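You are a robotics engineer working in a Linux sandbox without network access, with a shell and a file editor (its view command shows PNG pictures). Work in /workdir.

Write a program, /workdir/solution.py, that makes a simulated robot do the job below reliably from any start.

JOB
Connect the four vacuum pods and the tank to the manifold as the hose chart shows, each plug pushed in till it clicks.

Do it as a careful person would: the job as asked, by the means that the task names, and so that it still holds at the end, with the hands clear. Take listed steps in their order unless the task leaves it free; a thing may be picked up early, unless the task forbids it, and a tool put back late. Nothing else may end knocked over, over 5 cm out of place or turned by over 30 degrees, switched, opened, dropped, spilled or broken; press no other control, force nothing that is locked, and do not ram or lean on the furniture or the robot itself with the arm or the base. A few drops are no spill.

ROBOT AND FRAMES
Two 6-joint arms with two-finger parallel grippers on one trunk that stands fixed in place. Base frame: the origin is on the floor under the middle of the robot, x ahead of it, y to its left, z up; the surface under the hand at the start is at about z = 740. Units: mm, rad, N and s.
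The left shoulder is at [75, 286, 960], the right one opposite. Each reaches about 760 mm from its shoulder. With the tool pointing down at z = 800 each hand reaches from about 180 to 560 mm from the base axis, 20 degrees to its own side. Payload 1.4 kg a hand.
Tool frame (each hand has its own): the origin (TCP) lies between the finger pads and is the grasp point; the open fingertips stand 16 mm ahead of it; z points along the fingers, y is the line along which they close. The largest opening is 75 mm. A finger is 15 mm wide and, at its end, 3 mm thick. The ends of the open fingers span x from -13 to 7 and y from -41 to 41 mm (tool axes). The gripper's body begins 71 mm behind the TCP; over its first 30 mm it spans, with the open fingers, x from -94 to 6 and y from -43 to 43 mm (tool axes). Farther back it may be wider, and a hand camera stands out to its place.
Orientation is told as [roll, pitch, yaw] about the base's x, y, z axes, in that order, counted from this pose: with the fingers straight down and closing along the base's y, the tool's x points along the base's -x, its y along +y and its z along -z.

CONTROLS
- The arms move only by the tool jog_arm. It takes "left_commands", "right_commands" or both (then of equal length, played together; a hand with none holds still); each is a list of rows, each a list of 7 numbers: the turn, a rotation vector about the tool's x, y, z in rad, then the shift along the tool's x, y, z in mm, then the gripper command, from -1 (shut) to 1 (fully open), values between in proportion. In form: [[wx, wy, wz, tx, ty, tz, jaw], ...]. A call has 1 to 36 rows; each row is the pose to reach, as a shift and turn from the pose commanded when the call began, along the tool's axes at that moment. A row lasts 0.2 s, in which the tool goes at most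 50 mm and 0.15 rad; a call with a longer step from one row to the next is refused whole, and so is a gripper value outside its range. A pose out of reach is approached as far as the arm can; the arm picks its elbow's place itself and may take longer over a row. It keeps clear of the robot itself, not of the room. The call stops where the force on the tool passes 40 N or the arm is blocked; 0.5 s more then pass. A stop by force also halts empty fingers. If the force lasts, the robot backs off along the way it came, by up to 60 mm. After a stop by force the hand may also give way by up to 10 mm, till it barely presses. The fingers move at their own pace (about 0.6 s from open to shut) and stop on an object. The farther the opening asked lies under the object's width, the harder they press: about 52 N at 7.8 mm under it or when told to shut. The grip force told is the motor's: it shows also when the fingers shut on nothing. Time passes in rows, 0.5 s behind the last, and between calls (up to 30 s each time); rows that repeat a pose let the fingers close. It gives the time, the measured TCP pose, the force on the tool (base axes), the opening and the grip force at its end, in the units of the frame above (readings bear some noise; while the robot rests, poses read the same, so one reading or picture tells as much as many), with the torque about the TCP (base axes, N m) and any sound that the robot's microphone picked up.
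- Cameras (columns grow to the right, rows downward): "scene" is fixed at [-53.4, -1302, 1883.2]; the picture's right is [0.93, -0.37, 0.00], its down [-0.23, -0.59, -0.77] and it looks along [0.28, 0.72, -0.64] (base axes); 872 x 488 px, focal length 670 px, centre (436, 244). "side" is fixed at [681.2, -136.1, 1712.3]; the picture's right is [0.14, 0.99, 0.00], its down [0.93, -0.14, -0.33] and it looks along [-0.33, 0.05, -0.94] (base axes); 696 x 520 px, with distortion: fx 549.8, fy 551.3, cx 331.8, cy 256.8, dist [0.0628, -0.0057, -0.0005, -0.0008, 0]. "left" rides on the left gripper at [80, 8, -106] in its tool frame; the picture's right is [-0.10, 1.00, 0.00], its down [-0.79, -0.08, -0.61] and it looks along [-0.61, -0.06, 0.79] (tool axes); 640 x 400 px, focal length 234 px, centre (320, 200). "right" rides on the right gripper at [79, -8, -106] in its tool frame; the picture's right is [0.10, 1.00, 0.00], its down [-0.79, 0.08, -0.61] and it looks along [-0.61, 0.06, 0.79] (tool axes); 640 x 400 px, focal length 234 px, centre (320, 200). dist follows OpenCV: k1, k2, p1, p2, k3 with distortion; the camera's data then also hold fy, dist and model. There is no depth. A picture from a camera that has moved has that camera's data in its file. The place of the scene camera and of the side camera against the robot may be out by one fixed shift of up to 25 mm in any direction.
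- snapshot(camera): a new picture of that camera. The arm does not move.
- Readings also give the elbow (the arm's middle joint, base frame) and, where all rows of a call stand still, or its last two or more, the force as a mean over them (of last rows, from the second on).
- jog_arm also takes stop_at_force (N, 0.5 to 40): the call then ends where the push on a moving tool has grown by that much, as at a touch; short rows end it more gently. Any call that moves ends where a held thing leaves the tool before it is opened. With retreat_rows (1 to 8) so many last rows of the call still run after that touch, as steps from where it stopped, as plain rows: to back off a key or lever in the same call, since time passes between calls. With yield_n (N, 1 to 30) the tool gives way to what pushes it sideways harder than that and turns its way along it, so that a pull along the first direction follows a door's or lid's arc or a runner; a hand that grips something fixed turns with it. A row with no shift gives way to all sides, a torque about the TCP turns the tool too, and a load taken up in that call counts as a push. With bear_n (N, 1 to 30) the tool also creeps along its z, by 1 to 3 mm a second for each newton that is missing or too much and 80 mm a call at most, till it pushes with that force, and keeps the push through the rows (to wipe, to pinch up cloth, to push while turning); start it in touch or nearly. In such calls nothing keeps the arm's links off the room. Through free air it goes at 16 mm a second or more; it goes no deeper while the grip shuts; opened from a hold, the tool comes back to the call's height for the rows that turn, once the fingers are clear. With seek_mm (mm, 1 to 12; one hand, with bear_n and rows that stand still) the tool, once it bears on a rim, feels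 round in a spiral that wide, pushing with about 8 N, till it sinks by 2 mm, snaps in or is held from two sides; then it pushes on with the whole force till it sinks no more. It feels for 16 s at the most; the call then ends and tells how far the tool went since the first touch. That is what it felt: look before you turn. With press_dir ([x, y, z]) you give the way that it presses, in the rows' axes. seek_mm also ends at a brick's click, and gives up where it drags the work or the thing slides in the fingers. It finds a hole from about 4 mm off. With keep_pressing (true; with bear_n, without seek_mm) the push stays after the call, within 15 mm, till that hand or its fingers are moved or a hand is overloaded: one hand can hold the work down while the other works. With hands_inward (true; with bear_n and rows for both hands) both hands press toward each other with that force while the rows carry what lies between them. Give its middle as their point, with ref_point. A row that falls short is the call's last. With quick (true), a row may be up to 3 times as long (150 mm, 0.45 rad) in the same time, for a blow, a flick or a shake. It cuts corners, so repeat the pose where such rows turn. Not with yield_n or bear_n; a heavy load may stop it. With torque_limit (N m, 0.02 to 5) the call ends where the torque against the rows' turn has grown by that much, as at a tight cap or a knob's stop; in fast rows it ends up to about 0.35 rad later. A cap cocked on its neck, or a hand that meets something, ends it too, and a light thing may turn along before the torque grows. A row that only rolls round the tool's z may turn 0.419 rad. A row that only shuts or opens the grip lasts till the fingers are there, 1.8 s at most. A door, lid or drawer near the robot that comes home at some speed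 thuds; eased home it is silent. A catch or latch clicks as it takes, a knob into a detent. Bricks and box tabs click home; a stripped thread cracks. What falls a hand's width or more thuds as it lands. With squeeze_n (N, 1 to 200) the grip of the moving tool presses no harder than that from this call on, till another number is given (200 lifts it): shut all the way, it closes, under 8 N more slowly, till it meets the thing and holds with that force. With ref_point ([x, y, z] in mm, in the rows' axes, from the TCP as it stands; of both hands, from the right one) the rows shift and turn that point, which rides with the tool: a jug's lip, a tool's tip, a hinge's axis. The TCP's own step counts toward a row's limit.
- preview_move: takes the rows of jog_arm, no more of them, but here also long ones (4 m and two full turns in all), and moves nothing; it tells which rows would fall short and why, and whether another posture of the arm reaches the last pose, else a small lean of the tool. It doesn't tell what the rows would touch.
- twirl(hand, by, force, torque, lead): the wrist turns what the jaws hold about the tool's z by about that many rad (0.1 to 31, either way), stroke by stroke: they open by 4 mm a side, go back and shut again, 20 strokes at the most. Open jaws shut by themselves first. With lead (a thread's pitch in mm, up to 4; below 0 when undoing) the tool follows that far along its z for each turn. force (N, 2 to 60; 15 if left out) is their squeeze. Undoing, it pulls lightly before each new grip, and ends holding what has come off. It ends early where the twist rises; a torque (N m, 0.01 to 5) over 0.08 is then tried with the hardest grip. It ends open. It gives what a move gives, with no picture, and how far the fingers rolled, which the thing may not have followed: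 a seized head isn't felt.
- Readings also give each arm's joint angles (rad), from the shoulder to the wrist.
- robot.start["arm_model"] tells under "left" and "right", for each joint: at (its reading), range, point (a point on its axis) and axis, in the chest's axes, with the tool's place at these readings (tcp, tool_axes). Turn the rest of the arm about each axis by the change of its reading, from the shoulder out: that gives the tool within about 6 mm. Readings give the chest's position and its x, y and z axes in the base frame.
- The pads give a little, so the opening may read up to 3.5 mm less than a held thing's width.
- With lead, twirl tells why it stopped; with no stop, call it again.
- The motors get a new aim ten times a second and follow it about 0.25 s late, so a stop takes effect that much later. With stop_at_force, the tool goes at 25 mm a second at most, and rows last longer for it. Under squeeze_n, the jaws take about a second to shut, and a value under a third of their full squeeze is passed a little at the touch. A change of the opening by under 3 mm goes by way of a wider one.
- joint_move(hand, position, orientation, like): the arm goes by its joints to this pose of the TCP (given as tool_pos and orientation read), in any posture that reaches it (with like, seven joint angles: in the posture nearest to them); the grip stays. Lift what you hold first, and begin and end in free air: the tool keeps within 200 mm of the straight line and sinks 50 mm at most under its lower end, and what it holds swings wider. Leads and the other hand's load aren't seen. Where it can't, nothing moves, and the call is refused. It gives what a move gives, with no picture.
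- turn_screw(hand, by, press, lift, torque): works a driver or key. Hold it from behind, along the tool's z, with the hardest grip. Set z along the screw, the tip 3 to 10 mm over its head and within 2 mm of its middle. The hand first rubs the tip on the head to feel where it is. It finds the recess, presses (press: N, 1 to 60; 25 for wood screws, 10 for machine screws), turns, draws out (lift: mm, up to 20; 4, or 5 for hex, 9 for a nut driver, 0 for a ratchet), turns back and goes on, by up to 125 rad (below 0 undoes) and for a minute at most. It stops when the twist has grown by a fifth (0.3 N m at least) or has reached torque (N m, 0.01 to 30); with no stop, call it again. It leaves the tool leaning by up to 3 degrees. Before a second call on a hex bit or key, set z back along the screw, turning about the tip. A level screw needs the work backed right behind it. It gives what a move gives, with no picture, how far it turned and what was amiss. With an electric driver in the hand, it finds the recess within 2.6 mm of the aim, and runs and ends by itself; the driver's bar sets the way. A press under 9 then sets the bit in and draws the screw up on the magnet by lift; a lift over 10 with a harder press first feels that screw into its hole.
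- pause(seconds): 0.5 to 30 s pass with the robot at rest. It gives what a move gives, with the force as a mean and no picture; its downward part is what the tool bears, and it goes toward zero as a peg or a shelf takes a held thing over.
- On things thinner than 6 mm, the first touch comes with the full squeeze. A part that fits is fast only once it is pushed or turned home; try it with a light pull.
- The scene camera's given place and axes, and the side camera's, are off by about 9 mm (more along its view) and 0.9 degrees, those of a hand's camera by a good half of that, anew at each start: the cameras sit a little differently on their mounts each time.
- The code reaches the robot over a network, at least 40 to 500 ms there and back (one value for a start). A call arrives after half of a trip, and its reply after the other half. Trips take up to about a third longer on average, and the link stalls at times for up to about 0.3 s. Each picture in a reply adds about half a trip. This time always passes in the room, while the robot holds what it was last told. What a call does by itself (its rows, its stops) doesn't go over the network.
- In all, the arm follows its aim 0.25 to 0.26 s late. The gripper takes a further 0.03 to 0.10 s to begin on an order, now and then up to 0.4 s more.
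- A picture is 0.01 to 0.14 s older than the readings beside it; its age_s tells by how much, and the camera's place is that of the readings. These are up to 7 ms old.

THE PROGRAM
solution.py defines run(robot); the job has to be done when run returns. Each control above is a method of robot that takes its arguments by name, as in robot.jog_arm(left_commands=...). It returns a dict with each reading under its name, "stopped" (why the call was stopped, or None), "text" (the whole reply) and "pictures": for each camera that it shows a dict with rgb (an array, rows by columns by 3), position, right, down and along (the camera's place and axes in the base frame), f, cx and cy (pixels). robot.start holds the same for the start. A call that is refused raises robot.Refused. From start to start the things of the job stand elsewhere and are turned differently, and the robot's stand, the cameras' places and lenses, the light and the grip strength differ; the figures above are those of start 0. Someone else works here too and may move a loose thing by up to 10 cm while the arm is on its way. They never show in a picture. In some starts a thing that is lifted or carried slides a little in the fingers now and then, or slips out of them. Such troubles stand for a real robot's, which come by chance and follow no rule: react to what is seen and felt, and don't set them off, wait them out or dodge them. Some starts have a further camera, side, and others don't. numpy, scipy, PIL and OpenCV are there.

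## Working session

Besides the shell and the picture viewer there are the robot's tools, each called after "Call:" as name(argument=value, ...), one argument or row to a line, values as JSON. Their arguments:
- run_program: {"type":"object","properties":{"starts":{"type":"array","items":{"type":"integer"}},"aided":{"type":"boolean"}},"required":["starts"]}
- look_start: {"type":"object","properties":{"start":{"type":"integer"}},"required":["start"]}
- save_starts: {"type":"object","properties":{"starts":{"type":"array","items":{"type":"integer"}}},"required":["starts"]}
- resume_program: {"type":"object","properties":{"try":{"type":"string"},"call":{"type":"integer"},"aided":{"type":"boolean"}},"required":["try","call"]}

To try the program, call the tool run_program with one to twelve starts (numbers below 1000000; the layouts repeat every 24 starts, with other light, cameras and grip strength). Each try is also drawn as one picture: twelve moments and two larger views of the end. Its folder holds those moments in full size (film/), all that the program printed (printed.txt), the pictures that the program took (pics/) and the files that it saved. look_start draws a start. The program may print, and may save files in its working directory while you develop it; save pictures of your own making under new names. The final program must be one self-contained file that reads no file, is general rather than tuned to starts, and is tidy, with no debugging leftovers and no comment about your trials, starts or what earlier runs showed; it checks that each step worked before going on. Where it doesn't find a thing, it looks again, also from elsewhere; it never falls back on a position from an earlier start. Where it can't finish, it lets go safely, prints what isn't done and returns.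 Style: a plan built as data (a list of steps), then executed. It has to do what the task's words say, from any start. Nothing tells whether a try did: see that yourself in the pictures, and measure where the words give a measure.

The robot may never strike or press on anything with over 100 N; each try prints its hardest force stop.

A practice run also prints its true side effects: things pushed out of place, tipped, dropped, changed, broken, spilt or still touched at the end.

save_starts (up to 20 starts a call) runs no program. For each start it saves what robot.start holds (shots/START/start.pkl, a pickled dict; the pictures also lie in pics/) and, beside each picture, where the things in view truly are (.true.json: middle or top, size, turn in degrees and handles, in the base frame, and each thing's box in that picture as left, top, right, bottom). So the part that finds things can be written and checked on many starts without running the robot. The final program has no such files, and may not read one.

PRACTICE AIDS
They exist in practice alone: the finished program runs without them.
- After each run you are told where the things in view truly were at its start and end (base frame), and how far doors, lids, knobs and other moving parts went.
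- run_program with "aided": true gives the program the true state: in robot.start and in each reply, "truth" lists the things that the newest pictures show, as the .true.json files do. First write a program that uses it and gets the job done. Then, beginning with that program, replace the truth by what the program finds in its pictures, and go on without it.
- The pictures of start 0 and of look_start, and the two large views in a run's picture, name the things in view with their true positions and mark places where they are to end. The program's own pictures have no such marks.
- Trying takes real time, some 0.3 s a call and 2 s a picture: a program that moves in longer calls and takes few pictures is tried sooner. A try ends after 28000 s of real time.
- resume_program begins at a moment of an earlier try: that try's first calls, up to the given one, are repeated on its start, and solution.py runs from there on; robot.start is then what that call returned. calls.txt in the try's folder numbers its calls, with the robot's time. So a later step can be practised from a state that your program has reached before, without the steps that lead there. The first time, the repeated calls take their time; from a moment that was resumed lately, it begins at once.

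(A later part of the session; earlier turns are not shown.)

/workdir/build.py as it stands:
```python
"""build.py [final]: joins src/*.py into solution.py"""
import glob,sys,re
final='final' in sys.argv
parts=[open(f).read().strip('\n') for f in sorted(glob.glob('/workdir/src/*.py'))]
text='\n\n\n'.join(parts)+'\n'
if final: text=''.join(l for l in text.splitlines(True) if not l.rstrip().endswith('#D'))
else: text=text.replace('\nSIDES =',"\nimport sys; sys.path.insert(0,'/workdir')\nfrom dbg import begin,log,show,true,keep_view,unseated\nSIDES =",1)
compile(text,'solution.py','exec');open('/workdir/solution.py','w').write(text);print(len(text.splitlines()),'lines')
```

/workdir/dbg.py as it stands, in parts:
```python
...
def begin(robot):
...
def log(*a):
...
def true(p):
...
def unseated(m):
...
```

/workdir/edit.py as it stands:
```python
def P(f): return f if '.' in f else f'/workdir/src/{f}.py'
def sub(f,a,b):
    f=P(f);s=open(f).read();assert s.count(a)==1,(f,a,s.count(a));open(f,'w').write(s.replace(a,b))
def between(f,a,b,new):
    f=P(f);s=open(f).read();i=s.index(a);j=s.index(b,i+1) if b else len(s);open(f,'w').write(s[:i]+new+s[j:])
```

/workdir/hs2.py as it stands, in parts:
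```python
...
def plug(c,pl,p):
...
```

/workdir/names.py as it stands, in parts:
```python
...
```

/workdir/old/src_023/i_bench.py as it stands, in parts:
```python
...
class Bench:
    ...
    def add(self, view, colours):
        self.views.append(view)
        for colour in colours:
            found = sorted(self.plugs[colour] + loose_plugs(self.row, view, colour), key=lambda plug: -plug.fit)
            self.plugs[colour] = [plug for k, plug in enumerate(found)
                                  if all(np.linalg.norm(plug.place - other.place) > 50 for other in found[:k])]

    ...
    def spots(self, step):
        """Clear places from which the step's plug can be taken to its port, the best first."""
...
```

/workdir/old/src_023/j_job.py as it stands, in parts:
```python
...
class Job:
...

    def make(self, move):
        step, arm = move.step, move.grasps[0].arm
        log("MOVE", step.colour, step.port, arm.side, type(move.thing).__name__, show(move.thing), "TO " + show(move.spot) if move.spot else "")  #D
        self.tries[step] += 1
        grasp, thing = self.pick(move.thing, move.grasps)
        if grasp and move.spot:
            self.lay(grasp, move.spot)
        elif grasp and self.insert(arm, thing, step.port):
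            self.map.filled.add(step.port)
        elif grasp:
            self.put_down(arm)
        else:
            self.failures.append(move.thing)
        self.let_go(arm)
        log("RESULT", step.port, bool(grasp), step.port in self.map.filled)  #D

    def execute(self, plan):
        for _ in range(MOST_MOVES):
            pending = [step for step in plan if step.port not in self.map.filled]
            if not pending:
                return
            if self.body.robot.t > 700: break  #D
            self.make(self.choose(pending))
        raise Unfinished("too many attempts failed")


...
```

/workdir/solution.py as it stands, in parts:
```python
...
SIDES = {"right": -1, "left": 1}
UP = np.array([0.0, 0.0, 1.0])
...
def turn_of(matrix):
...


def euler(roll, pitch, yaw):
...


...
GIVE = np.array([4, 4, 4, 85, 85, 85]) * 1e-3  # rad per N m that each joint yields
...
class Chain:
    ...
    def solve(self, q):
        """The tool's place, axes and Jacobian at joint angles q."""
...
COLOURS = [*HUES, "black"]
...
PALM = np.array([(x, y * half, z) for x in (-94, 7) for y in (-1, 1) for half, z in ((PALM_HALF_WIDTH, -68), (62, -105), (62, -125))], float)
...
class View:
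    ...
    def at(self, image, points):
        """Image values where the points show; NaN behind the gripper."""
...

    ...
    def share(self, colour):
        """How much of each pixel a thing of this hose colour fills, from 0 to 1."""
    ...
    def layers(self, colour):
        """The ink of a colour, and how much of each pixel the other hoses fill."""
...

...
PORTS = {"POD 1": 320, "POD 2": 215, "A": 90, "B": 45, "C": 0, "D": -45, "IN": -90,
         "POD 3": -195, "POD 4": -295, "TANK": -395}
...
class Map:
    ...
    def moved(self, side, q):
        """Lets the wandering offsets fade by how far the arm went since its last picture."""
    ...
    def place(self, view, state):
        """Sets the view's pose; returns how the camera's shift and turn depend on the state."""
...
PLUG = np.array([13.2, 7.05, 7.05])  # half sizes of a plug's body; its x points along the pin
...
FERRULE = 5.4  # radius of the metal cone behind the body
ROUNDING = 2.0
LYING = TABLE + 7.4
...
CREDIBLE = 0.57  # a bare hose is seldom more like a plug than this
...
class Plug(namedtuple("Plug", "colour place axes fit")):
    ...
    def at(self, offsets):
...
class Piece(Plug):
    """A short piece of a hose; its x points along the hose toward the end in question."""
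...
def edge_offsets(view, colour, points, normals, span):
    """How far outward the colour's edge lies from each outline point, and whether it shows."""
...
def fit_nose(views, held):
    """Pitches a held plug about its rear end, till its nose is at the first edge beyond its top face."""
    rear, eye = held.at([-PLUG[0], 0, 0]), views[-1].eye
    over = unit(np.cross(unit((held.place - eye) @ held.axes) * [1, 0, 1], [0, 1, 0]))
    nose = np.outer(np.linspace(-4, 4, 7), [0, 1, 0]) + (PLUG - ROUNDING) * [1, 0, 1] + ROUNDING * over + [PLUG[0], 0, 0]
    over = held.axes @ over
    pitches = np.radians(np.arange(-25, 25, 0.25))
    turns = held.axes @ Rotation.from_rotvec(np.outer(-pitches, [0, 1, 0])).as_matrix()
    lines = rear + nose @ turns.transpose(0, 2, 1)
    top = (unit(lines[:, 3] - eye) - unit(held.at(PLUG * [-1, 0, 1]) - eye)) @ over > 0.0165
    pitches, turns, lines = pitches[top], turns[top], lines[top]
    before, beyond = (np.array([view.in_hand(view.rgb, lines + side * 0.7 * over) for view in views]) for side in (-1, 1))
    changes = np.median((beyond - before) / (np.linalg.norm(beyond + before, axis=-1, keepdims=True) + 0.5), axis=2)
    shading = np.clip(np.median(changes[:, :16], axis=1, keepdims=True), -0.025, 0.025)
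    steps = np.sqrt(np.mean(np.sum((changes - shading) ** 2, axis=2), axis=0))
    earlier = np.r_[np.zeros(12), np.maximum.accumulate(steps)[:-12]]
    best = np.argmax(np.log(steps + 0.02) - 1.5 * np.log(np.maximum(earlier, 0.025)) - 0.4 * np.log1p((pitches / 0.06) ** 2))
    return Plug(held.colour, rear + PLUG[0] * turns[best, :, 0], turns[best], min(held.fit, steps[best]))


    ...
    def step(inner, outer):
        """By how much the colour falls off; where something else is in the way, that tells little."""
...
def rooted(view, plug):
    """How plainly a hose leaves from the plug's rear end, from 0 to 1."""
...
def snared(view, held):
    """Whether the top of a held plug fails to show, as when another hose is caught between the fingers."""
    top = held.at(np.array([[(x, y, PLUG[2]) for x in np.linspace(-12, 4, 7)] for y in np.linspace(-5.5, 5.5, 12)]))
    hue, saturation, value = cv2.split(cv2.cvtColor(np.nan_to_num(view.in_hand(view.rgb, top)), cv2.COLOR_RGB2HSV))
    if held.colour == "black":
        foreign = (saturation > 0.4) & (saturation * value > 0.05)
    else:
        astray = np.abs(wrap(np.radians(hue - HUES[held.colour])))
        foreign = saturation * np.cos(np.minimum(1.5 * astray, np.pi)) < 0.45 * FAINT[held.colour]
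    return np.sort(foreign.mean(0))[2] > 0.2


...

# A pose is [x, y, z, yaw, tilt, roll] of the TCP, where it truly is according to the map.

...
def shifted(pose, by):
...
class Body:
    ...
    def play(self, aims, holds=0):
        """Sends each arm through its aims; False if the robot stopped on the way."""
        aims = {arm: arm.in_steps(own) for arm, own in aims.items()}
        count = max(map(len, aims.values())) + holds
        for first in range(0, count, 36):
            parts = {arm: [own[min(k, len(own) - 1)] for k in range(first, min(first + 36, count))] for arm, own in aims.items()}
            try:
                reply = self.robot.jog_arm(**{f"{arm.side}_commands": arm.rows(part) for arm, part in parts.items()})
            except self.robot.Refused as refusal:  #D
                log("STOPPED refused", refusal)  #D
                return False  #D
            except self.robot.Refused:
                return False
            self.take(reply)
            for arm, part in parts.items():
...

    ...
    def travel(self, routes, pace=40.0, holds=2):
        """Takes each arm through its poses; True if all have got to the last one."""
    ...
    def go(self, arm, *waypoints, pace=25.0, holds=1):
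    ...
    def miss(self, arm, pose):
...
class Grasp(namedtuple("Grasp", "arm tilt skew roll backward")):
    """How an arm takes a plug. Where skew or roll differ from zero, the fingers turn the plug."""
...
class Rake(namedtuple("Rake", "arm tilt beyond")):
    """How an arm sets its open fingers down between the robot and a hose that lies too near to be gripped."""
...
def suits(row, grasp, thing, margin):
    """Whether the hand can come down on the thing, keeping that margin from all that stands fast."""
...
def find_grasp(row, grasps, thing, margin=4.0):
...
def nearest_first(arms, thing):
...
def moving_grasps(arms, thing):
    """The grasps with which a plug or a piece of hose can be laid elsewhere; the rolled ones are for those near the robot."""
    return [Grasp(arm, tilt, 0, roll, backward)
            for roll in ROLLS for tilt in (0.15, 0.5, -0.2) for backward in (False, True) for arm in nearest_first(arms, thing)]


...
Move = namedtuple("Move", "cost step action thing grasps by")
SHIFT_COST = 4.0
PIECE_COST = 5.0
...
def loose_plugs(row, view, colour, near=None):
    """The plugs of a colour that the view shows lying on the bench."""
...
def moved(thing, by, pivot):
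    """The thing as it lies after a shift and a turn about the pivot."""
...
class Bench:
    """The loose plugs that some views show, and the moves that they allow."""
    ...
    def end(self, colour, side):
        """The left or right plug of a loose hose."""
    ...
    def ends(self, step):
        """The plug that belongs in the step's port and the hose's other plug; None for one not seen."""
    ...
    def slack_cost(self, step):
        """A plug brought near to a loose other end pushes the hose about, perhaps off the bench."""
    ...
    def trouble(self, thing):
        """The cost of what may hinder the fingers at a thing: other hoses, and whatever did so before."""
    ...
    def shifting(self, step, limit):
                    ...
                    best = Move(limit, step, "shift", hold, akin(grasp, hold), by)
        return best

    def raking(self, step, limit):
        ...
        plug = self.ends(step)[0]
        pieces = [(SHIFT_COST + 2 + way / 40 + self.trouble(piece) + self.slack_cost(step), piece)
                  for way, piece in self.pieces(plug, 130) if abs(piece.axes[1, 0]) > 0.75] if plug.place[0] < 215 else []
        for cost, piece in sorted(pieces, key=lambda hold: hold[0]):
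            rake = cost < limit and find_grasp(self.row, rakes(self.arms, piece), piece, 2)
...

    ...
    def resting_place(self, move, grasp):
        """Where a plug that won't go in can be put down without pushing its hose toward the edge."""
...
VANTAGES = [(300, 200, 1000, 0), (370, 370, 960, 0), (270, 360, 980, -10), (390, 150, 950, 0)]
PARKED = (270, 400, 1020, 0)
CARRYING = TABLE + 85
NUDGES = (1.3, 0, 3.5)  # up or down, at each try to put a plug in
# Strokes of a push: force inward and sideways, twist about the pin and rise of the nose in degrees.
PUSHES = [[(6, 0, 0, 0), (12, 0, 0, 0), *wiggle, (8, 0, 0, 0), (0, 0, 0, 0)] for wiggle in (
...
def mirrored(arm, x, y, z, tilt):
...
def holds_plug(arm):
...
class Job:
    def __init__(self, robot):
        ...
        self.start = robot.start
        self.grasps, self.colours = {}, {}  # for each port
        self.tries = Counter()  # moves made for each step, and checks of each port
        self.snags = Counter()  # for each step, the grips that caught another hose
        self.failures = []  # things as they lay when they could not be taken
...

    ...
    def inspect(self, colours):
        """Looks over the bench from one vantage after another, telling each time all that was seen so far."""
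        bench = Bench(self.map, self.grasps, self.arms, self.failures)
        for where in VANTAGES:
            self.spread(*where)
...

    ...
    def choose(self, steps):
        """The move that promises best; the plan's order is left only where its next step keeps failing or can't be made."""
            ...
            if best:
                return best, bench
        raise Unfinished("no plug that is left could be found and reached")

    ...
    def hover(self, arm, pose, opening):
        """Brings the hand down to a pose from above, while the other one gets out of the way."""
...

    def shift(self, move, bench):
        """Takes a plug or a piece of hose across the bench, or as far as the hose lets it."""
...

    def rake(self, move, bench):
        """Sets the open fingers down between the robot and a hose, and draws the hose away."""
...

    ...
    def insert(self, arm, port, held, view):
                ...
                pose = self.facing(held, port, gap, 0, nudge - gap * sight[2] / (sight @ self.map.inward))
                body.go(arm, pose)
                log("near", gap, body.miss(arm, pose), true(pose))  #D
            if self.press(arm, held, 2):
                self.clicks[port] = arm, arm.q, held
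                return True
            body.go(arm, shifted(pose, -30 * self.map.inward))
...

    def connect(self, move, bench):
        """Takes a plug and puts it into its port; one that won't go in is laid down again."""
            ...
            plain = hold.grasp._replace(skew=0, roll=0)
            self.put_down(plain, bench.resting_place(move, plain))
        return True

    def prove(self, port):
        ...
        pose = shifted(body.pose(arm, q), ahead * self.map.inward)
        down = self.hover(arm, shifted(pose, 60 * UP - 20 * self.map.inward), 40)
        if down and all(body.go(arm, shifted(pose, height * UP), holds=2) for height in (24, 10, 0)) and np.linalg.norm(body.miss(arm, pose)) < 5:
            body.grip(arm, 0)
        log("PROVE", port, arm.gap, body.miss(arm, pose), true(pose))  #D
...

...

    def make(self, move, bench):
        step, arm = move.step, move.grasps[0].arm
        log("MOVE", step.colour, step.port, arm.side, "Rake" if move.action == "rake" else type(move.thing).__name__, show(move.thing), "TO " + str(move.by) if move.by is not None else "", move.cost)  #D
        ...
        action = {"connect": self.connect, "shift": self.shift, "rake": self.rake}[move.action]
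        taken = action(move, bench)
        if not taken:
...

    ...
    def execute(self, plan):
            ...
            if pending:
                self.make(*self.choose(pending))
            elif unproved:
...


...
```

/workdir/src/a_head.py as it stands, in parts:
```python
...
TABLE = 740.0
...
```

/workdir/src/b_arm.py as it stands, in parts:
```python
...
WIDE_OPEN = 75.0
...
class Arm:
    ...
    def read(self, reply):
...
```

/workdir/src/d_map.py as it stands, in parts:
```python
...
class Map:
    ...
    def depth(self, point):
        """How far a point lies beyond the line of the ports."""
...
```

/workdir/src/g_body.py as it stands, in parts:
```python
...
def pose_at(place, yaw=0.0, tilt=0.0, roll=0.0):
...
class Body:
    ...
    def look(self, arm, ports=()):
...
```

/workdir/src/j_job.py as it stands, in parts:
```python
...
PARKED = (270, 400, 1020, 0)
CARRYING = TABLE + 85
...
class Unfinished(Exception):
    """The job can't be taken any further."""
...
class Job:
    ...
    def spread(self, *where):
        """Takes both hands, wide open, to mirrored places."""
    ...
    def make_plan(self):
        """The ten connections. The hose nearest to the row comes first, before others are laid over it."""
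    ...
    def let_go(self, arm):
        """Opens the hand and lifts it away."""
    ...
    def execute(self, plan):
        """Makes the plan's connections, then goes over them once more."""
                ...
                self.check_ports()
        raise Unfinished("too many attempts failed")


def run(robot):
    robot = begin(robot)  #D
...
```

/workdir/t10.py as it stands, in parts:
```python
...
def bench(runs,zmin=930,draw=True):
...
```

```bash
cd /workdir && cp -r src old/src_033b && python - <<'EOF'
from edit import *
# abort when something holds the hand back
sub('j_job','''                body.go(arm, pose)
                log("near", gap, body.miss(arm, pose), true(pose))  #D
''','''                body.go(arm, pose)
                log("near", gap, body.miss(arm, pose), true(pose))  #D
                if gap > 0 and np.linalg.norm(body.miss(arm, pose)) > 11:  # a hose holds the hand back
                    return False
''')
# the bench as last seen is kept by the job
sub('j_job','''        self.grasps, self.colours = {}, {}  # for each port
''','''        self.grasps, self.colours = {}, {}  # for each port
        self.bench = None  # as it was last seen
''')
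sub('j_job',"        bench = Bench(self.map, self.grasps, self.arms, self.failures)\n","        bench = self.bench = Bench(self.map, self.grasps, self.arms, self.failures)\n")
sub('j_job',"                return best, bench\n","                return best\n")
sub('j_job',"def shift(self, move, bench)","def shift(self, move)")
sub('j_job',"def rake(self, move, bench)","def rake(self, move)")
sub('j_job',"def connect(self, move, bench)","def connect(self, move)")
sub('j_job',"bench.resting_place(move, plain)","self.bench.resting_place(move, plain)")
sub('j_job',"def make(self, move, bench):\n",'def make(self, move):\n        """Makes one move, lets go, and remembers a thing that could not be taken."""\n')
sub('j_job',"taken = action(move, bench)","taken = action(move)")
sub('j_job',"self.make(*self.choose(pending))","self.make(self.choose(pending))")
sub('e_plug','''    pitches, turns, lines = pitches[top], turns[top], lines[top]
''','''    if not top.any():
        return held
    pitches, turns, lines = pitches[top], turns[top], lines[top]
''')
EOF
python build.py final; awk 'length>120' solution.py | wc -l;  awk 'length>130' solution.py | wc -l; awk 'length>140' solution.py | wc -l; which black yapf autopep8 ruff pyflakes; grep -c "STOPPED" runs/033_*/log.txt; grep -h -B3 "STOPPED" runs/033_*/log.txt | grep -c brush
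```

```text
1705 lines
52
18
3
runs/033_start1/log.txt:1
runs/033_start23/log.txt:0
runs/033_start25/log.txt:0
runs/033_start27/log.txt:0
runs/033_start3/log.txt:3
runs/033_start47/log.txt:2
runs/033_start49/log.txt:3
runs/033_start51/log.txt:1
runs/033_start71/log.txt:2
runs/033_start73/log.txt:0
runs/033_start75/log.txt:4
runs/033_start95/log.txt:4
5which: no black in (/usr/local/sbin:/usr/local/bin:/usr/sbin:/usr/bin:/sbin:/bin)
which: no yapf in (/usr/local/sbin:/usr/local/bin:/usr/sbin:/usr/bin:/sbin:/bin)
which: no autopep8 in (/usr/local/sbin:/usr/local/bin:/usr/sbin:/usr/bin:/sbin:/bin)
which: no ruff in (/usr/local/sbin:/usr/local/bin:/usr/sbin:/usr/bin:/sbin:/bin)
which: no pyflakes in (/usr/local/sbin:/usr/local/bin:/usr/sbin:/usr/bin:/sbin:/bin)
```

```bash
cd /workdir && for d in runs/033_*; do echo $d $(tail -1 $d/log.txt | cut -c1-60) moves $(grep -c MOVE $d/log.txt) pops $(grep -c pop $d/log.txt); done
```

```text
runs/033_start1 459 782 END [] 25 moves 16 pops 0
runs/033_start23 471 814 END [] 24 moves 15 pops 0
runs/033_start25 465 731 END [] 26 moves 17 pops 0
runs/033_start27 404 628 END [] 22 moves 13 pops 0
runs/033_start3 476 853 END [] 25 moves 16 pops 0
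runs/033_start47 481 669 END [] 25 moves 16 pops 0
runs/033_start49 477 830 END [] 24 moves 15 pops 0
runs/033_start51 435 664 END [] 22 moves 13 pops 0
runs/033_start71 502 708 END [] 27 moves 18 pops 0
runs/033_start73 446 668 END [] 24 moves 15 pops 0
runs/033_start75 479 684 END [] 26 moves 17 pops 0
runs/033_start95 594 821 END [] 26 moves 17 pops 1
```

```bash
cd /workdir && python - <<'EOF'
from edit import *
between('j_job','def run(robot):',None,'''    def withdraw(self):
        """Sets down whatever is still held, and takes both hands clear."""
        for arm in self.arms:
            pose = self.body.pose(arm)
            if arm.opening == 0 and self.map.depth(pose[:3]) < -60:
                self.body.go(arm, pose_at([*pose[:2], min(pose[2], TABLE + 25)], *pose[3:]))
            if arm.opening < WIDE_OPEN and pose[2] < CARRYING + 30:
                self.let_go(arm)
        self.spread(*PARKED)


def run(robot):
    robot = begin(robot)  #D
    job = Job(robot)
    try:
        job.execute(job.make_plan())
    except (Unfinished, ValueError, IndexError) as reason:
        import traceback; traceback.print_exc(file=sys.stdout)  #D
        print(f"Not done: {reason}. Still open: {', '.join(job.map.open_ports) or 'none'}.")
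    job.withdraw()
    if job.map.filled - job.proved:
        print(f"Clicked in, but not checked again at the end: {', '.join(sorted(job.map.filled - job.proved))}.")
    [job.body.look(arm) for arm in job.arms]  #D
    log("END", job.map.open_ports, sum(job.tries.values()), unseated(job.map))  #D
''')
s=open('src/j_job.py').read().replace('raise Unfinished("too many attempts failed")\n\n\n    def withdraw','raise Unfinished("too many attempts failed")\n\n    def withdraw');open('src/j_job.py','w').write(s)
sub('build.py',"else: text=","if final: text=re.sub(r'\\n{4,}','\\n\\n\\n',text)\nelse: text=")
EOF
cat build.py; grep -n -v '#D$' src/*.py | awk -F: '{l=$0; sub(/^[^:]*:[^:]*:/,"",l); if (length(l)>120) print $0}'
```

```text
"""build.py [final]: joins src/*.py into solution.py"""
import glob,sys,re
final='final' in sys.argv
parts=[open(f).read().strip('\n') for f in sorted(glob.glob('/workdir/src/*.py'))]
text='\n\n\n'.join(parts)+'\n'
if final: text=''.join(l for l in text.splitlines(True) if not l.rstrip().endswith('#D'))
if final: text=re.sub(r'\n{4,}','\n\n\n',text)
else: text=text.replace('\nSIDES =',"\nimport sys; sys.path.insert(0,'/workdir')\nfrom dbg import begin,log,show,true,keep_view,unseated\nSIDES =",1)
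compile(text,'solution.py','exec');open('/workdir/solution.py','w').write(text);print(len(text.splitlines()),'lines')
src/b_arm.py:122:        return [np.r_[turn_of(origin_axes.T @ axes), (place - origin) @ origin_axes, 2 * self.opening / WIDE_OPEN - 1].tolist()
src/c_view.py:11:PALM = np.array([(x, y * half, z) for x in (-94, 7) for y in (-1, 1) for half, z in ((PALM_HALF_WIDTH, -68), (62, -105), (62, -125))], float)
src/c_view.py:17:    values = cv2.remap(np.ascontiguousarray(image), grid, None, cv2.INTER_LINEAR, borderMode=cv2.BORDER_CONSTANT, borderValue=[np.nan] * 4)
src/c_view.py:90:                self.inks[colour] = np.clip(0.8 - shade, 0, 0.45) * np.clip(3 - self.chroma / 0.04, 0, 1) * (ground > 0.4)
src/c_view.py:133:        found.append([u - 14 + across @ np.arange(29) / across.sum(), v - 22 + k + (2 - width[k]) / (width[k + 1] - width[k])])
src/c_view.py:169:        score = np.minimum(np.percentile(brass, 15, axis=1), 1 - core / np.maximum(np.percentile(ring[..., 0], 15, axis=1), 0.1))
src/d_map.py:86:        by_state = [a @ (np.cross(p - view.place, camera_slope[3:].T).T - camera_slope[:3]) for a, p in zip(by_point, points)]
src/e_plug.py:13:RIM = np.array([(x, y, 0) for y in (-5, 5) for x in (-10, -5, 0, 5, 10)] + [(x, y, 0) for x in (11.2, -11.2) for y in (-4.5, 0, 4.5)])
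src/e_plug.py:18:ROOTS = np.array([[[(-21 - way * np.cos(kink + curl * way), aside + way * np.sin(kink + curl * way), -1.5) for way in range(4, 25, 5)]
src/e_plug.py:69:    return np.vstack([points[free], rear + FERRULE * radial]), np.vstack([normals[free], -inward * np.sign(inward @ axes[:, 0])[:, None]])
src/e_plug.py:101:            offsets, found, visible = edge_offsets(view, guess.colour, points + normals * pixel * unknown[6], normals, span)
src/e_plug.py:131:    pale = np.minimum(view.rgb.min(2), 0.4) if held.colour == "black" else (1 - view.saturation) * np.minimum(3.3 * view.value, 0.4)
src/e_plug.py:149:    nose = np.outer(np.linspace(-4, 4, 7), [0, 1, 0]) + (PLUG - ROUNDING) * [1, 0, 1] + ROUNDING * over + [PLUG[0], 0, 0]
src/e_plug.py:158:    before, beyond = (np.array([view.in_hand(view.rgb, lines + side * 0.7 * over) for view in views]) for side in (-1, 1))
src/e_plug.py:163:    best = np.argmax(np.log(steps + 0.02) - 1.5 * np.log(np.maximum(earlier, 0.025)) - 0.4 * np.log1p((pitches / 0.06) ** 2))
src/e_plug.py:178:    sides = np.stack([-np.sin(yaws), np.cos(yaws), 0 * yaws], -1)[..., None, :] * np.array([-8.5, -2, 0, 2, 8.5])[:, None]
src/e_plug.py:195:        best = order[np.sort(np.unique(np.c_[ends[order] // 3, yaws[order] // 0.2], axis=0, return_index=True)[1])[:150]]
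src/e_plug.py:207:    return Piece(piece.colour, np.r_[middles[best, :2], LYING], euler(0, 0, yaws[best]), shows[best]) if shows[best] > 0.4 else None
src/e_plug.py:217:    seen = np.nan_to_num(view.at(view.layers(colour), places[:, None] + np.hstack(offsets)), nan=-1.0).transpose(2, 0, 1)
src/e_plug.py:272:    return np.any([np.fmin.reduce([view.at(view.share(other), points) for view in views]) > (0.85 if other == "black" else 0.6)
src/f_chart.py:12:        rgb = cv2.warpAffine(view.rgb, cv2.getRotationMatrix2D((width / 2, height / 4), slope, 1), (width, height * 2 // 3))
src/f_chart.py:27:                if len(set(inner)) == len(set(outer)) == len(COLOURS) and gaps[2:6].max() < np.r_[gaps[:2], gaps[6:]].min():
src/g_body.py:39:            parts = {arm: [own[min(k, len(own) - 1)] for k in range(first, min(first + 36, count))] for arm, own in aims.items()}
src/h_grasp.py:37:    finger = np.array([(4, 0.5, 16), (5, 6.5, -16), (4, 18.5, -42), (4, 22.5, -62), (-90, 23.5, -64), (-52, 19.5, -43), (4, 0.5, 16)])
src/h_grasp.py:39:    points = np.vstack([np.linspace(line[:-1], line[1:], 5).reshape(-1, 3) for line in (finger + [0, opening / 2, 0], palm, camera)])
src/h_grasp.py:127:    """The grasps with which a plug or a piece of hose can be laid elsewhere; the rolled ones are for those near the robot."""
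src/h_grasp.py:129:            for roll in ROLLS for tilt in (0.15, 0.5, -0.2) for backward in (False, True) for arm in nearest_first(arms, thing)]
src/h_grasp.py:138:    return [Rake(arm, tilt, beyond) for beyond in (13, 8, 4) for tilt in (-0.35, -0.5) for arm in nearest_first(arms, piece)]
src/i_bench.py:48:        self.plugs += [plug for colour in colours for plug in loose_plugs(self.row, view, colour) if plug.fit > CREDIBLE]
src/i_bench.py:74:        plugs = [plug for plug in self.plugs if plug.colour == step.colour and np.linalg.norm(plug.place - other.place) < HOSE_LENGTH + 50]
src/i_bench.py:79:        return np.mean([-self.row.depth(plug.place) if plug else 0 for plug in (self.end(colour, -1), self.end(colour, 1))])
src/i_bench.py:94:        failed = sum(type(other) is type(thing) and other.colour == thing.colour and np.linalg.norm(other.place - thing.place) < 40
src/i_bench.py:108:        return Move(cost, step, "connect", plug, [other for other in self.grasps[step.port] if other.arm is grasp.arm], None)
src/i_bench.py:125:            if np.hypot(ahead, aside) < 55 or laid.place[0] < 270 or self.row.depth(laid.place) > -55 or abs(laid.place[1]) > 490:
src/i_bench.py:138:        holds = [(self.trouble(plug), plug)] + [(PIECE_COST + way / 80 + self.trouble(piece), piece) for way, piece in pieces]
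src/i_bench.py:141:            grasps = [grasp for grasp in moving_grasps(self.arms, hold) if base + cost < limit and suits(self.row, grasp, hold, 6)]
src/i_bench.py:142:            landings = [(extra + self.trouble(laid) / 2, by, laid) for extra, by, laid in self.landings(step, plug, hold)] if grasps else []
src/i_bench.py:146:                grasp = find_grasp(self.row, plain, laid, 15) and find_grasp(self.row, grasps, moved(hold, by, hold.place), 8)
src/i_bench.py:156:                  for way, piece in self.pieces(plug, 130) if abs(piece.axes[1, 0]) > 0.75] if plug.place[0] < 215 else []
src/i_bench.py:190:        spots = [spot for spot in sorted(spots, key=lambda spot: round(self.trouble(spot))) if suits(self.row, grasp, spot, 8)]
src/j_job.py:12:    [(18, *stroke) for stroke in ((0, 3, 1), (3, 5, 2), (3, 0, 3), (0, -5, 4), (-3, -5, 5), (-3, 0, 6), (0, 5, 6), (0, 0, 3))])]
src/j_job.py:81:        for back, aside, z, tilt in ((110, 150, 1010, 57), (60, 130, 990, 62), (130, 220, 1030, 55), (40, 170, 1000, 60)):
src/j_job.py:82:            places = {arm: [max(x - back, 350), SIDES[arm.side] * max(aside + SIDES[arm.side] * y, 110), z] for arm in self.arms}
src/j_job.py:110:        steps = [Step(colours[port], port, other) for port, other in permutations(PORTS, 2) if colours[port] == colours[other]]
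src/j_job.py:116:        """The move that promises best; the plan's order is left only where its next step keeps failing or can't be made."""
src/j_job.py:118:        delays = {step: 2 * self.tries[step] + (0 if step.other_port in self.map.filled else 6) + 9 * colours.index(step.colour) for step in steps}
src/j_job.py:144:        """Comes down beside a plug with shut fingers and brushes over it, so that a hose on top of it stays outside them.
src/j_job.py:283:        return plug._replace(place=((plug.place - pose[:3]) @ axes) * [1, 0, 1], axes=np.c_[along, across, np.cross(along, across)])
src/j_job.py:291:        if rooted(view, held._replace(place=view.tool_place + view.tool_axes @ held.place, axes=view.tool_axes @ held.axes)) < 0.3:
src/j_job.py:321:            aims.append(arm.aim + np.linalg.solve(jacobian, np.r_[3 * self.map.inward - np.cross(rock, axes @ held.tip), rock])
src/j_job.py:349:            if not (body.go(arm, shifted(sighting, -10 * self.map.inward)) and body.go(arm, sighting, holds=2) and holds_plug(arm)):
src/j_job.py:391:        if down and all(body.go(arm, shifted(pose, height * UP), holds=2) for height in (24, 10, 0)) and np.linalg.norm(body.miss(arm, pose)) < 5:
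```

```bash
cd /workdir && python build.py final && cp solution.py /tmp/before.py && cat > wrap1.py <<'EOF'
from edit import *
W=[
('b_arm','''        return [np.r_[turn_of(origin_axes.T @ axes), (place - origin) @ origin_axes, 2 * self.opening / WIDE_OPEN - 1].tolist()
''','''        jaw = 2 * self.opening / WIDE_OPEN - 1
        return [np.r_[turn_of(origin_axes.T @ axes), (place - origin) @ origin_axes, jaw].tolist()
'''),
('c_view','''for y in (-1, 1) for half, z in ((PALM''','''for y in (-1, 1)
                 for half, z in ((PALM'''),
('c_view','''cv2.INTER_LINEAR, borderMode''','''cv2.INTER_LINEAR,
                       borderMode'''),
('c_view','''                self.inks[colour] = np.clip(0.8 - shade, 0, 0.45) * np.clip(3 - self.chroma / 0.04, 0, 1) * (ground > 0.4)
''','''                grey = np.clip(3 - self.chroma / 0.04, 0, 1)
                self.inks[colour] = np.clip(0.8 - shade, 0, 0.45) * grey * (ground > 0.4)
'''),
('c_view','''/ across.sum(), v - 22''','''/ across.sum(),
                      v - 22'''),
('c_view','''        score = np.minimum(np.percentile(brass, 15, axis=1), 1 - core / np.maximum(np.percentile(ring[..., 0], 15, axis=1), 0.1))
''','''        darkness = 1 - core / np.maximum(np.percentile(ring[..., 0], 15, axis=1), 0.1)
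        score = np.minimum(np.percentile(brass, 15, axis=1), darkness)
'''),
('d_map','''- camera_slope[:3]) for a, p in''','''- camera_slope[:3])
                    for a, p in'''),
('e_plug','''for x in (-10, -5, 0, 5, 10)] + [(x''','''for x in (-10, -5, 0, 5, 10)]
               + [(x'''),
('e_plug','''curl * way), -1.5) for way in range(4, 25, 5)]
''','''curl * way), -1.5)
                    for way in range(4, 25, 5)]
'''),
('e_plug','''    return np.vstack([points[free], rear + FERRULE * radial]), np.vstack([normals[free], -inward * np.sign(inward @ axes[:, 0])[:, None]])
''','''    outward = -inward * np.sign(inward @ axes[:, 0])[:, None]
    return np.vstack([points[free], rear + FERRULE * radial]), np.vstack([normals[free], outward])
'''),
('e_plug','''            offsets, found, visible = edge_offsets(view, guess.colour, points + normals * pixel * unknown[6], normals, span)
''','''            blurred = points + normals * pixel * unknown[6]
            offsets, found, visible = edge_offsets(view, guess.colour, blurred, normals, span)
'''),
('e_plug','''    pale = np.minimum(view.rgb.min(2), 0.4) if held.colour == "black" else (1 - view.saturation) * np.minimum(3.3 * view.value, 0.4)
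''','''    if held.colour == "black":
        pale = np.minimum(view.rgb.min(2), 0.4)
    else:
        pale = (1 - view.saturation) * np.minimum(3.3 * view.value, 0.4)
'''),
('e_plug','''    nose = np.outer(np.linspace(-4, 4, 7), [0, 1, 0]) + (PLUG - ROUNDING) * [1, 0, 1] + ROUNDING * over + [PLUG[0], 0, 0]
''','''    across = np.outer(np.linspace(-4, 4, 7), [0, 1, 0])
    nose = across + (PLUG - ROUNDING) * [1, 0, 1] + ROUNDING * over + [PLUG[0], 0, 0]
'''),
('e_plug','''for view in views]) for side in (-1, 1))''','''for view in views])
                      for side in (-1, 1))'''),
('e_plug','''np.maximum(earlier, 0.025)) - 0.4''','''np.maximum(earlier, 0.025))
                     - 0.4'''),
('e_plug','''    sides = np.stack([-np.sin(yaws), np.cos(yaws), 0 * yaws], -1)[..., None, :] * np.array([-8.5, -2, 0, 2, 8.5])[:, None]
''','''    left = np.stack([-np.sin(yaws), np.cos(yaws), 0 * yaws], -1)
    sides = left[..., None, :] * np.array([-8.5, -2, 0, 2, 8.5])[:, None]
'''),
('e_plug','''        best = order[np.sort(np.unique(np.c_[ends[order] // 3, yaws[order] // 0.2], axis=0, return_index=True)[1])[:150]]
''','''        distinct = np.unique(np.c_[ends[order] // 3, yaws[order] // 0.2], axis=0, return_index=True)[1]
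        best = order[np.sort(distinct)[:150]]
'''),
('e_plug','''    return Piece(piece.colour, np.r_[middles[best, :2], LYING], euler(0, 0, yaws[best]), shows[best]) if shows[best] > 0.4 else None
''','''    found = Piece(piece.colour, np.r_[middles[best, :2], LYING], euler(0, 0, yaws[best]), shows[best])
    return found if found.fit > 0.4 else None
'''),
('e_plug','''    seen = np.nan_to_num(view.at(view.layers(colour), places[:, None] + np.hstack(offsets)), nan=-1.0).transpose(2, 0, 1)
''','''    points = places[:, None] + np.hstack(offsets)
    seen = np.nan_to_num(view.at(view.layers(colour), points), nan=-1.0).transpose(2, 0, 1)
'''),
('e_plug','''    return np.any([np.fmin.reduce([view.at(view.share(other), points) for view in views]) > (0.85 if other == "black" else 0.6)
                   for other in COLOURS if other != colour], axis=0).mean()
''','''    shares = {other: np.fmin.reduce([view.at(view.share(other), points) for view in views])
              for other in COLOURS if other != colour}
    return np.any([share > (0.85 if other == "black" else 0.6) for other, share in shares.items()], axis=0).mean()
'''),
('f_chart','''        rgb = cv2.warpAffine(view.rgb, cv2.getRotationMatrix2D((width / 2, height / 4), slope, 1), (width, height * 2 // 3))
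        rgb = cv2.blur(rgb, (1, 2))
''','''        levelling = cv2.getRotationMatrix2D((width / 2, height / 4), slope, 1)
        rgb = cv2.blur(cv2.warpAffine(view.rgb, levelling, (width, height * 2 // 3)), (1, 2))
'''),
('f_chart','''                if len(set(inner)) == len(set(outer)) == len(COLOURS) and gaps[2:6].max() < np.r_[gaps[:2], gaps[6:]].min():
''','''                bunched = gaps[2:6].max() < np.r_[gaps[:2], gaps[6:]].min()
                if bunched and len(set(inner)) == len(set(outer)) == len(COLOURS):
'''),
('g_body','''            parts = {arm: [own[min(k, len(own) - 1)] for k in range(first, min(first + 36, count))] for arm, own in aims.items()}
''','''            rows = range(first, min(first + MOST_ROWS, count))
            parts = {arm: [own[min(k, len(own) - 1)] for k in rows] for arm, own in aims.items()}
'''),
('g_body','range(0, count, 36)','range(0, count, MOST_ROWS)'),
('g_body','''# A pose is [x''','''MOST_ROWS = 36  # in one call of jog_arm

# A pose is [x'''),
('h_grasp','''(4, 22.5, -62), (-90''','''(4, 22.5, -62),
                       (-90'''),
('h_grasp','''    points = np.vstack([np.linspace(line[:-1], line[1:], 5).reshape(-1, 3) for line in (finger + [0, opening / 2, 0], palm, camera)])
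''','''    lines = finger + [0, opening / 2, 0], palm, camera
    points = np.vstack([np.linspace(line[:-1], line[1:], 5).reshape(-1, 3) for line in lines])
'''),
('h_grasp','''"""The grasps with which a plug or a piece of hose can be laid elsewhere; the rolled ones are for those near the robot."""''','''"""The grasps with which a plug or a piece of hose can be laid elsewhere; rolled ones serve near the robot."""'''),
('h_grasp','''    return [Grasp(arm, tilt, 0, roll, backward)
            for roll in ROLLS for tilt in (0.15, 0.5, -0.2) for backward in (False, True) for arm in nearest_first(arms, thing)]
''','''    ways = product(ROLLS, (0.15, 0.5, -0.2), (False, True), nearest_first(arms, thing))
    return [Grasp(arm, tilt, 0, roll, backward) for roll, tilt, backward, arm in ways]
'''),
('h_grasp','''    return [Rake(arm, tilt, beyond) for beyond in (13, 8, 4) for tilt in (-0.35, -0.5) for arm in nearest_first(arms, piece)]''','''    ways = product((13, 8, 4), (-0.35, -0.5), nearest_first(arms, piece))
    return [Rake(arm, tilt, beyond) for beyond, tilt, arm in ways]'''),
('i_bench','''        self.plugs += [plug for colour in colours for plug in loose_plugs(self.row, view, colour) if plug.fit > CREDIBLE]
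''','''        for colour in colours:
            self.plugs += [plug for plug in loose_plugs(self.row, view, colour) if plug.fit > CREDIBLE]
'''),
('i_bench','''for plug in self.plugs if plug.colour == step.colour and''','''for plug in self.plugs
                 if plug.colour == step.colour and'''),
('i_bench','''        return np.mean([-self.row.depth(plug.place) if plug else 0 for plug in (self.end(colour, -1), self.end(colour, 1))])
''','''        ends = self.end(colour, -1), self.end(colour, 1)
        return np.mean([-self.row.depth(plug.place) if plug else 0 for plug in ends])
'''),
('i_bench','''        failed = sum(type(other) is type(thing) and other.colour == thing.colour and np.linalg.norm(other.place - thing.place) < 40
                     for other in self.failures)
''','''        failed = sum(np.linalg.norm(other.place - thing.place) < 40 for other in self.failures
                     if type(other) is type(thing) and other.colour == thing.colour)
'''),
('i_bench','''        return Move(cost, step, "connect", plug, [other for other in self.grasps[step.port] if other.arm is grasp.arm], None)
''','''        grasps = [other for other in self.grasps[step.port] if other.arm is grasp.arm]
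        return Move(cost, step, "connect", plug, grasps, None)
'''),
('i_bench','''            if np.hypot(ahead, aside) < 55 or laid.place[0] < 270 or self.row.depth(laid.place) > -55 or abs(laid.place[1]) > 490:
                continue
''','''            handy = laid.place[0] >= 270 and self.row.depth(laid.place) <= -55 and abs(laid.place[1]) <= 490
            if np.hypot(ahead, aside) < 55 or not handy:
                continue
'''),
('i_bench','''        holds = [(self.trouble(plug), plug)] + [(PIECE_COST + way / 80 + self.trouble(piece), piece) for way, piece in pieces]
''','''        holds = [(self.trouble(plug), plug)]
        holds += [(PIECE_COST + way / 80 + self.trouble(piece), piece) for way, piece in pieces]
'''),
('i_bench','''            grasps = [grasp for grasp in moving_grasps(self.arms, hold) if base + cost < limit and suits(self.row, grasp, hold, 6)]
            landings = [(extra + self.trouble(laid) / 2, by, laid) for extra, by, laid in self.landings(step, plug, hold)] if grasps else []
''','''            if base + cost >= limit:
                break
            grasps = [grasp for grasp in moving_grasps(self.arms, hold) if suits(self.row, grasp, hold, 6)]
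            if not grasps:
                continue
            landings = [(extra + self.trouble(laid) / 2, by, laid)
                        for extra, by, laid in self.landings(step, plug, hold)]
'''),
('i_bench','''                grasp = find_grasp(self.row, plain, laid, 15) and find_grasp(self.row, grasps, moved(hold, by, hold.place), 8)
''','''                pluggable = find_grasp(self.row, plain, laid, 15)
                grasp = pluggable and find_grasp(self.row, grasps, moved(hold, by, hold.place), 8)
'''),
('i_bench','''        pieces = [(SHIFT_COST + 2 + way / 40 + self.trouble(piece) + self.slack_cost(step), piece)
                  for way, piece in self.pieces(plug, 130) if abs(piece.axes[1, 0]) > 0.75] if plug.place[0] < 215 else []
''','''        if plug.place[0] >= 215:
            return None
        pieces = [(SHIFT_COST + 2 + way / 40 + self.trouble(piece) + self.slack_cost(step), piece)
                  for way, piece in self.pieces(plug, 130) if abs(piece.axes[1, 0]) > 0.75]
'''),
('i_bench','''        spots = [spot for spot in sorted(spots, key=lambda spot: round(self.trouble(spot))) if suits(self.row, grasp, spot, 8)]
        return (spots + [move.thing])[0]''','''        spots.sort(key=lambda spot: round(self.trouble(spot)))
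        return next((spot for spot in spots if suits(self.row, grasp, spot, 8)), move.thing)'''),
('j_job','''    [(18, *stroke) for stroke in ((0, 3, 1), (3, 5, 2), (3, 0, 3), (0, -5, 4), (-3, -5, 5), (-3, 0, 6), (0, 5, 6), (0, 0, 3))])]
''','''    [(18, *stroke) for stroke in ((0, 3, 1), (3, 5, 2), (3, 0, 3), (0, -5, 4),
                                  (-3, -5, 5), (-3, 0, 6), (0, 5, 6), (0, 0, 3))])]
'''),
('j_job','''        for back, aside, z, tilt in ((110, 150, 1010, 57), (60, 130, 990, 62), (130, 220, 1030, 55), (40, 170, 1000, 60)):
            places = {arm: [max(x - back, 350), SIDES[arm.side] * max(aside + SIDES[arm.side] * y, 110), z] for arm in self.arms}
            self.body.travel({arm: [pose_at(place, tilt=np.radians(tilt))] for arm, place in places.items()})
''','''        for back, aside, z, tilt in CHART_VANTAGES:
            outward = {arm: max(aside + SIDES[arm.side] * y, 110) for arm in self.arms}
            self.body.travel({arm: [mirrored(arm, max(x - back, 350), outward[arm], z, tilt)] for arm in self.arms})
'''),
('j_job','''PARKED = (270, 400, 1020, 0)
''','''PARKED = (270, 400, 1020, 0)
# The same for the chart, but counted back and outward from the manifold.
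CHART_VANTAGES = [(110, 150, 1010, 57), (60, 130, 990, 62), (130, 220, 1030, 55), (40, 170, 1000, 60)]
'''),
('j_job','''for port, other in permutations(PORTS, 2) if colours''','''for port, other in permutations(PORTS, 2)
                 if colours'''),
('j_job','''"""The move that promises best; the plan's order is left only where its next step keeps failing or can't be made."""''','''"""The move that promises best; the plan's order is left where its next step keeps failing or can't be made."""'''),
('j_job','''self.map.filled else 6) + 9 * colours.index(step.colour) for step in steps}''','''self.map.filled else 6)
                  + 9 * colours.index(step.colour) for step in steps}'''),
('j_job','''"""Comes down beside a plug with shut fingers and brushes over it, so that a hose on top of it stays outside them.''','''"""Brushes over a plug from beside it with shut fingers, so that a hose on top of it stays outside them.'''),
('j_job','''        return plug._replace(place=((plug.place - pose[:3]) @ axes) * [1, 0, 1], axes=np.c_[along, across, np.cross(along, across)])
''','''        place = ((plug.place - pose[:3]) @ axes) * [1, 0, 1]
        return plug._replace(place=place, axes=np.c_[along, across, np.cross(along, across)])
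'''),
('j_job','''        if rooted(view, held._replace(place=view.tool_place + view.tool_axes @ held.place, axes=view.tool_axes @ held.axes)) < 0.3:
''','''        plug = held._replace(place=view.tool_place + view.tool_axes @ held.place, axes=view.tool_axes @ held.axes)
        if rooted(view, plug) < 0.3:  # it is held the wrong way round
'''),
('j_job','''            aims.append(arm.aim + np.linalg.solve(jacobian, np.r_[3 * self.map.inward - np.cross(rock, axes @ held.tip), rock])
                        + GIVE * (row @ [force, sideways, 0] @ jacobian[:3]) / 1000)
''','''            motion = np.r_[3 * self.map.inward - np.cross(rock, axes @ held.tip), rock]
            torques = row @ [force, sideways, 0] @ jacobian[:3]
            aims.append(arm.aim + np.linalg.solve(jacobian, motion) + GIVE * torques / 1000)
'''),
('j_job','''            if not (body.go(arm, shifted(sighting, -10 * self.map.inward)) and body.go(arm, sighting, holds=2) and holds_plug(arm)):
''','''            there = body.go(arm, shifted(sighting, -10 * self.map.inward)) and body.go(arm, sighting, holds=2)
            if not (there and holds_plug(arm)):
'''),
('j_job','''        down = self.hover(arm, shifted(pose, 60 * UP - 20 * self.map.inward), 40)
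        if down and all(body.go(arm, shifted(pose, height * UP), holds=2) for height in (24, 10, 0)) and np.linalg.norm(body.miss(arm, pose)) < 5:
''','''        above = self.hover(arm, shifted(pose, 60 * UP - 20 * self.map.inward), 40)
        down = above and all(body.go(arm, shifted(pose, height * UP), holds=2) for height in (24, 10, 0))
        if down and np.linalg.norm(body.miss(arm, pose)) < 5:
'''),
]
for f,a,b in W: sub(f,a,b)
EOF
python wrap1.py && python build.py final && awk 'length>120{print NR": "$0}' solution.py; python names.py; grep -n "outward" solution.py
```

```text
1717 lines
1770 lines
undefined set() unused set()
587:    """Points along a plug's outline as seen from the eye, and the outward normals there."""
610:    outward = -inward * np.sign(inward @ axes[:, 0])[:, None]
611:    return np.vstack([points[free], rear + FERRULE * radial]), np.vstack([normals[free], outward])
615:    """How far outward the colour's edge lies from each outline point, and whether it shows."""
1132:def outward(step):
1193:            return self.end(step.colour, outward(step)), self.end(step.colour, -outward(step))
1330:# Places to look from, as x, y outward, z and tilt in degrees; both hands go there mirrored.
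1334:# The same for the chart, but counted back and outward from the manifold.
1409:            outward = {arm: max(aside + SIDES[arm.side] * y, 110) for arm in self.arms}
1410:            self.body.travel({arm: [mirrored(arm, max(x - back, 350), outward[arm], z, tilt)] for arm in self.arms})
```

```bash
cd /workdir && python - <<'EOF'
from edit import *
sub('e_plug','''    outward = -inward * np.sign(inward @ axes[:, 0])[:, None]
    return np.vstack([points[free], rear + FERRULE * radial]), np.vstack([normals[free], outward])''','''    rim_normals = -inward * np.sign(inward @ axes[:, 0])[:, None]
    return np.vstack([points[free], rear + FERRULE * radial]), np.vstack([normals[free], rim_normals])''')
sub('j_job','''            outward = {arm: max(aside + SIDES[arm.side] * y, 110) for arm in self.arms}
            self.body.travel({arm: [mirrored(arm, max(x - back, 350), outward[arm], z, tilt)] for arm in self.arms})''','''            asides = {arm: max(aside + SIDES[arm.side] * y, 110) for arm in self.arms}
            self.body.travel({arm: [mirrored(arm, max(x - back, 350), asides[arm], z, tilt)] for arm in self.arms})''')
EOF
python build.py && OMP_NUM_THREADS=1 timeout 250 python t9.py 030/47:364 2>&1 | tail -15; python build.py final; cp -r src old/src_034; cp solution.py old/final_034.py; grep -n "log(\|dbg\|open(\|show(\|true(" solution.py
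```

```text
1808 lines
030/47 364 6 views 2.1s
   black IN (182 50 84 f0.64) None | 13.4 rakePiece (177 5) r t-0.3 (13,) by 78 0 0 0.6s
   yellow POD 1 (168 319 95 f0.77) None | 7.1 rakePiece (171 274) l t-0.3 (13,) by 92 0 0 0.6s
1770 lines
486:            gain = 8 - 0.5 * np.log(np.abs(np.linalg.det(blocks)))[:, None] - 0.5 * misfit
711:    best = np.argmax(np.log(steps + 0.02) - 1.5 * np.log(np.maximum(earlier, 0.025))
```

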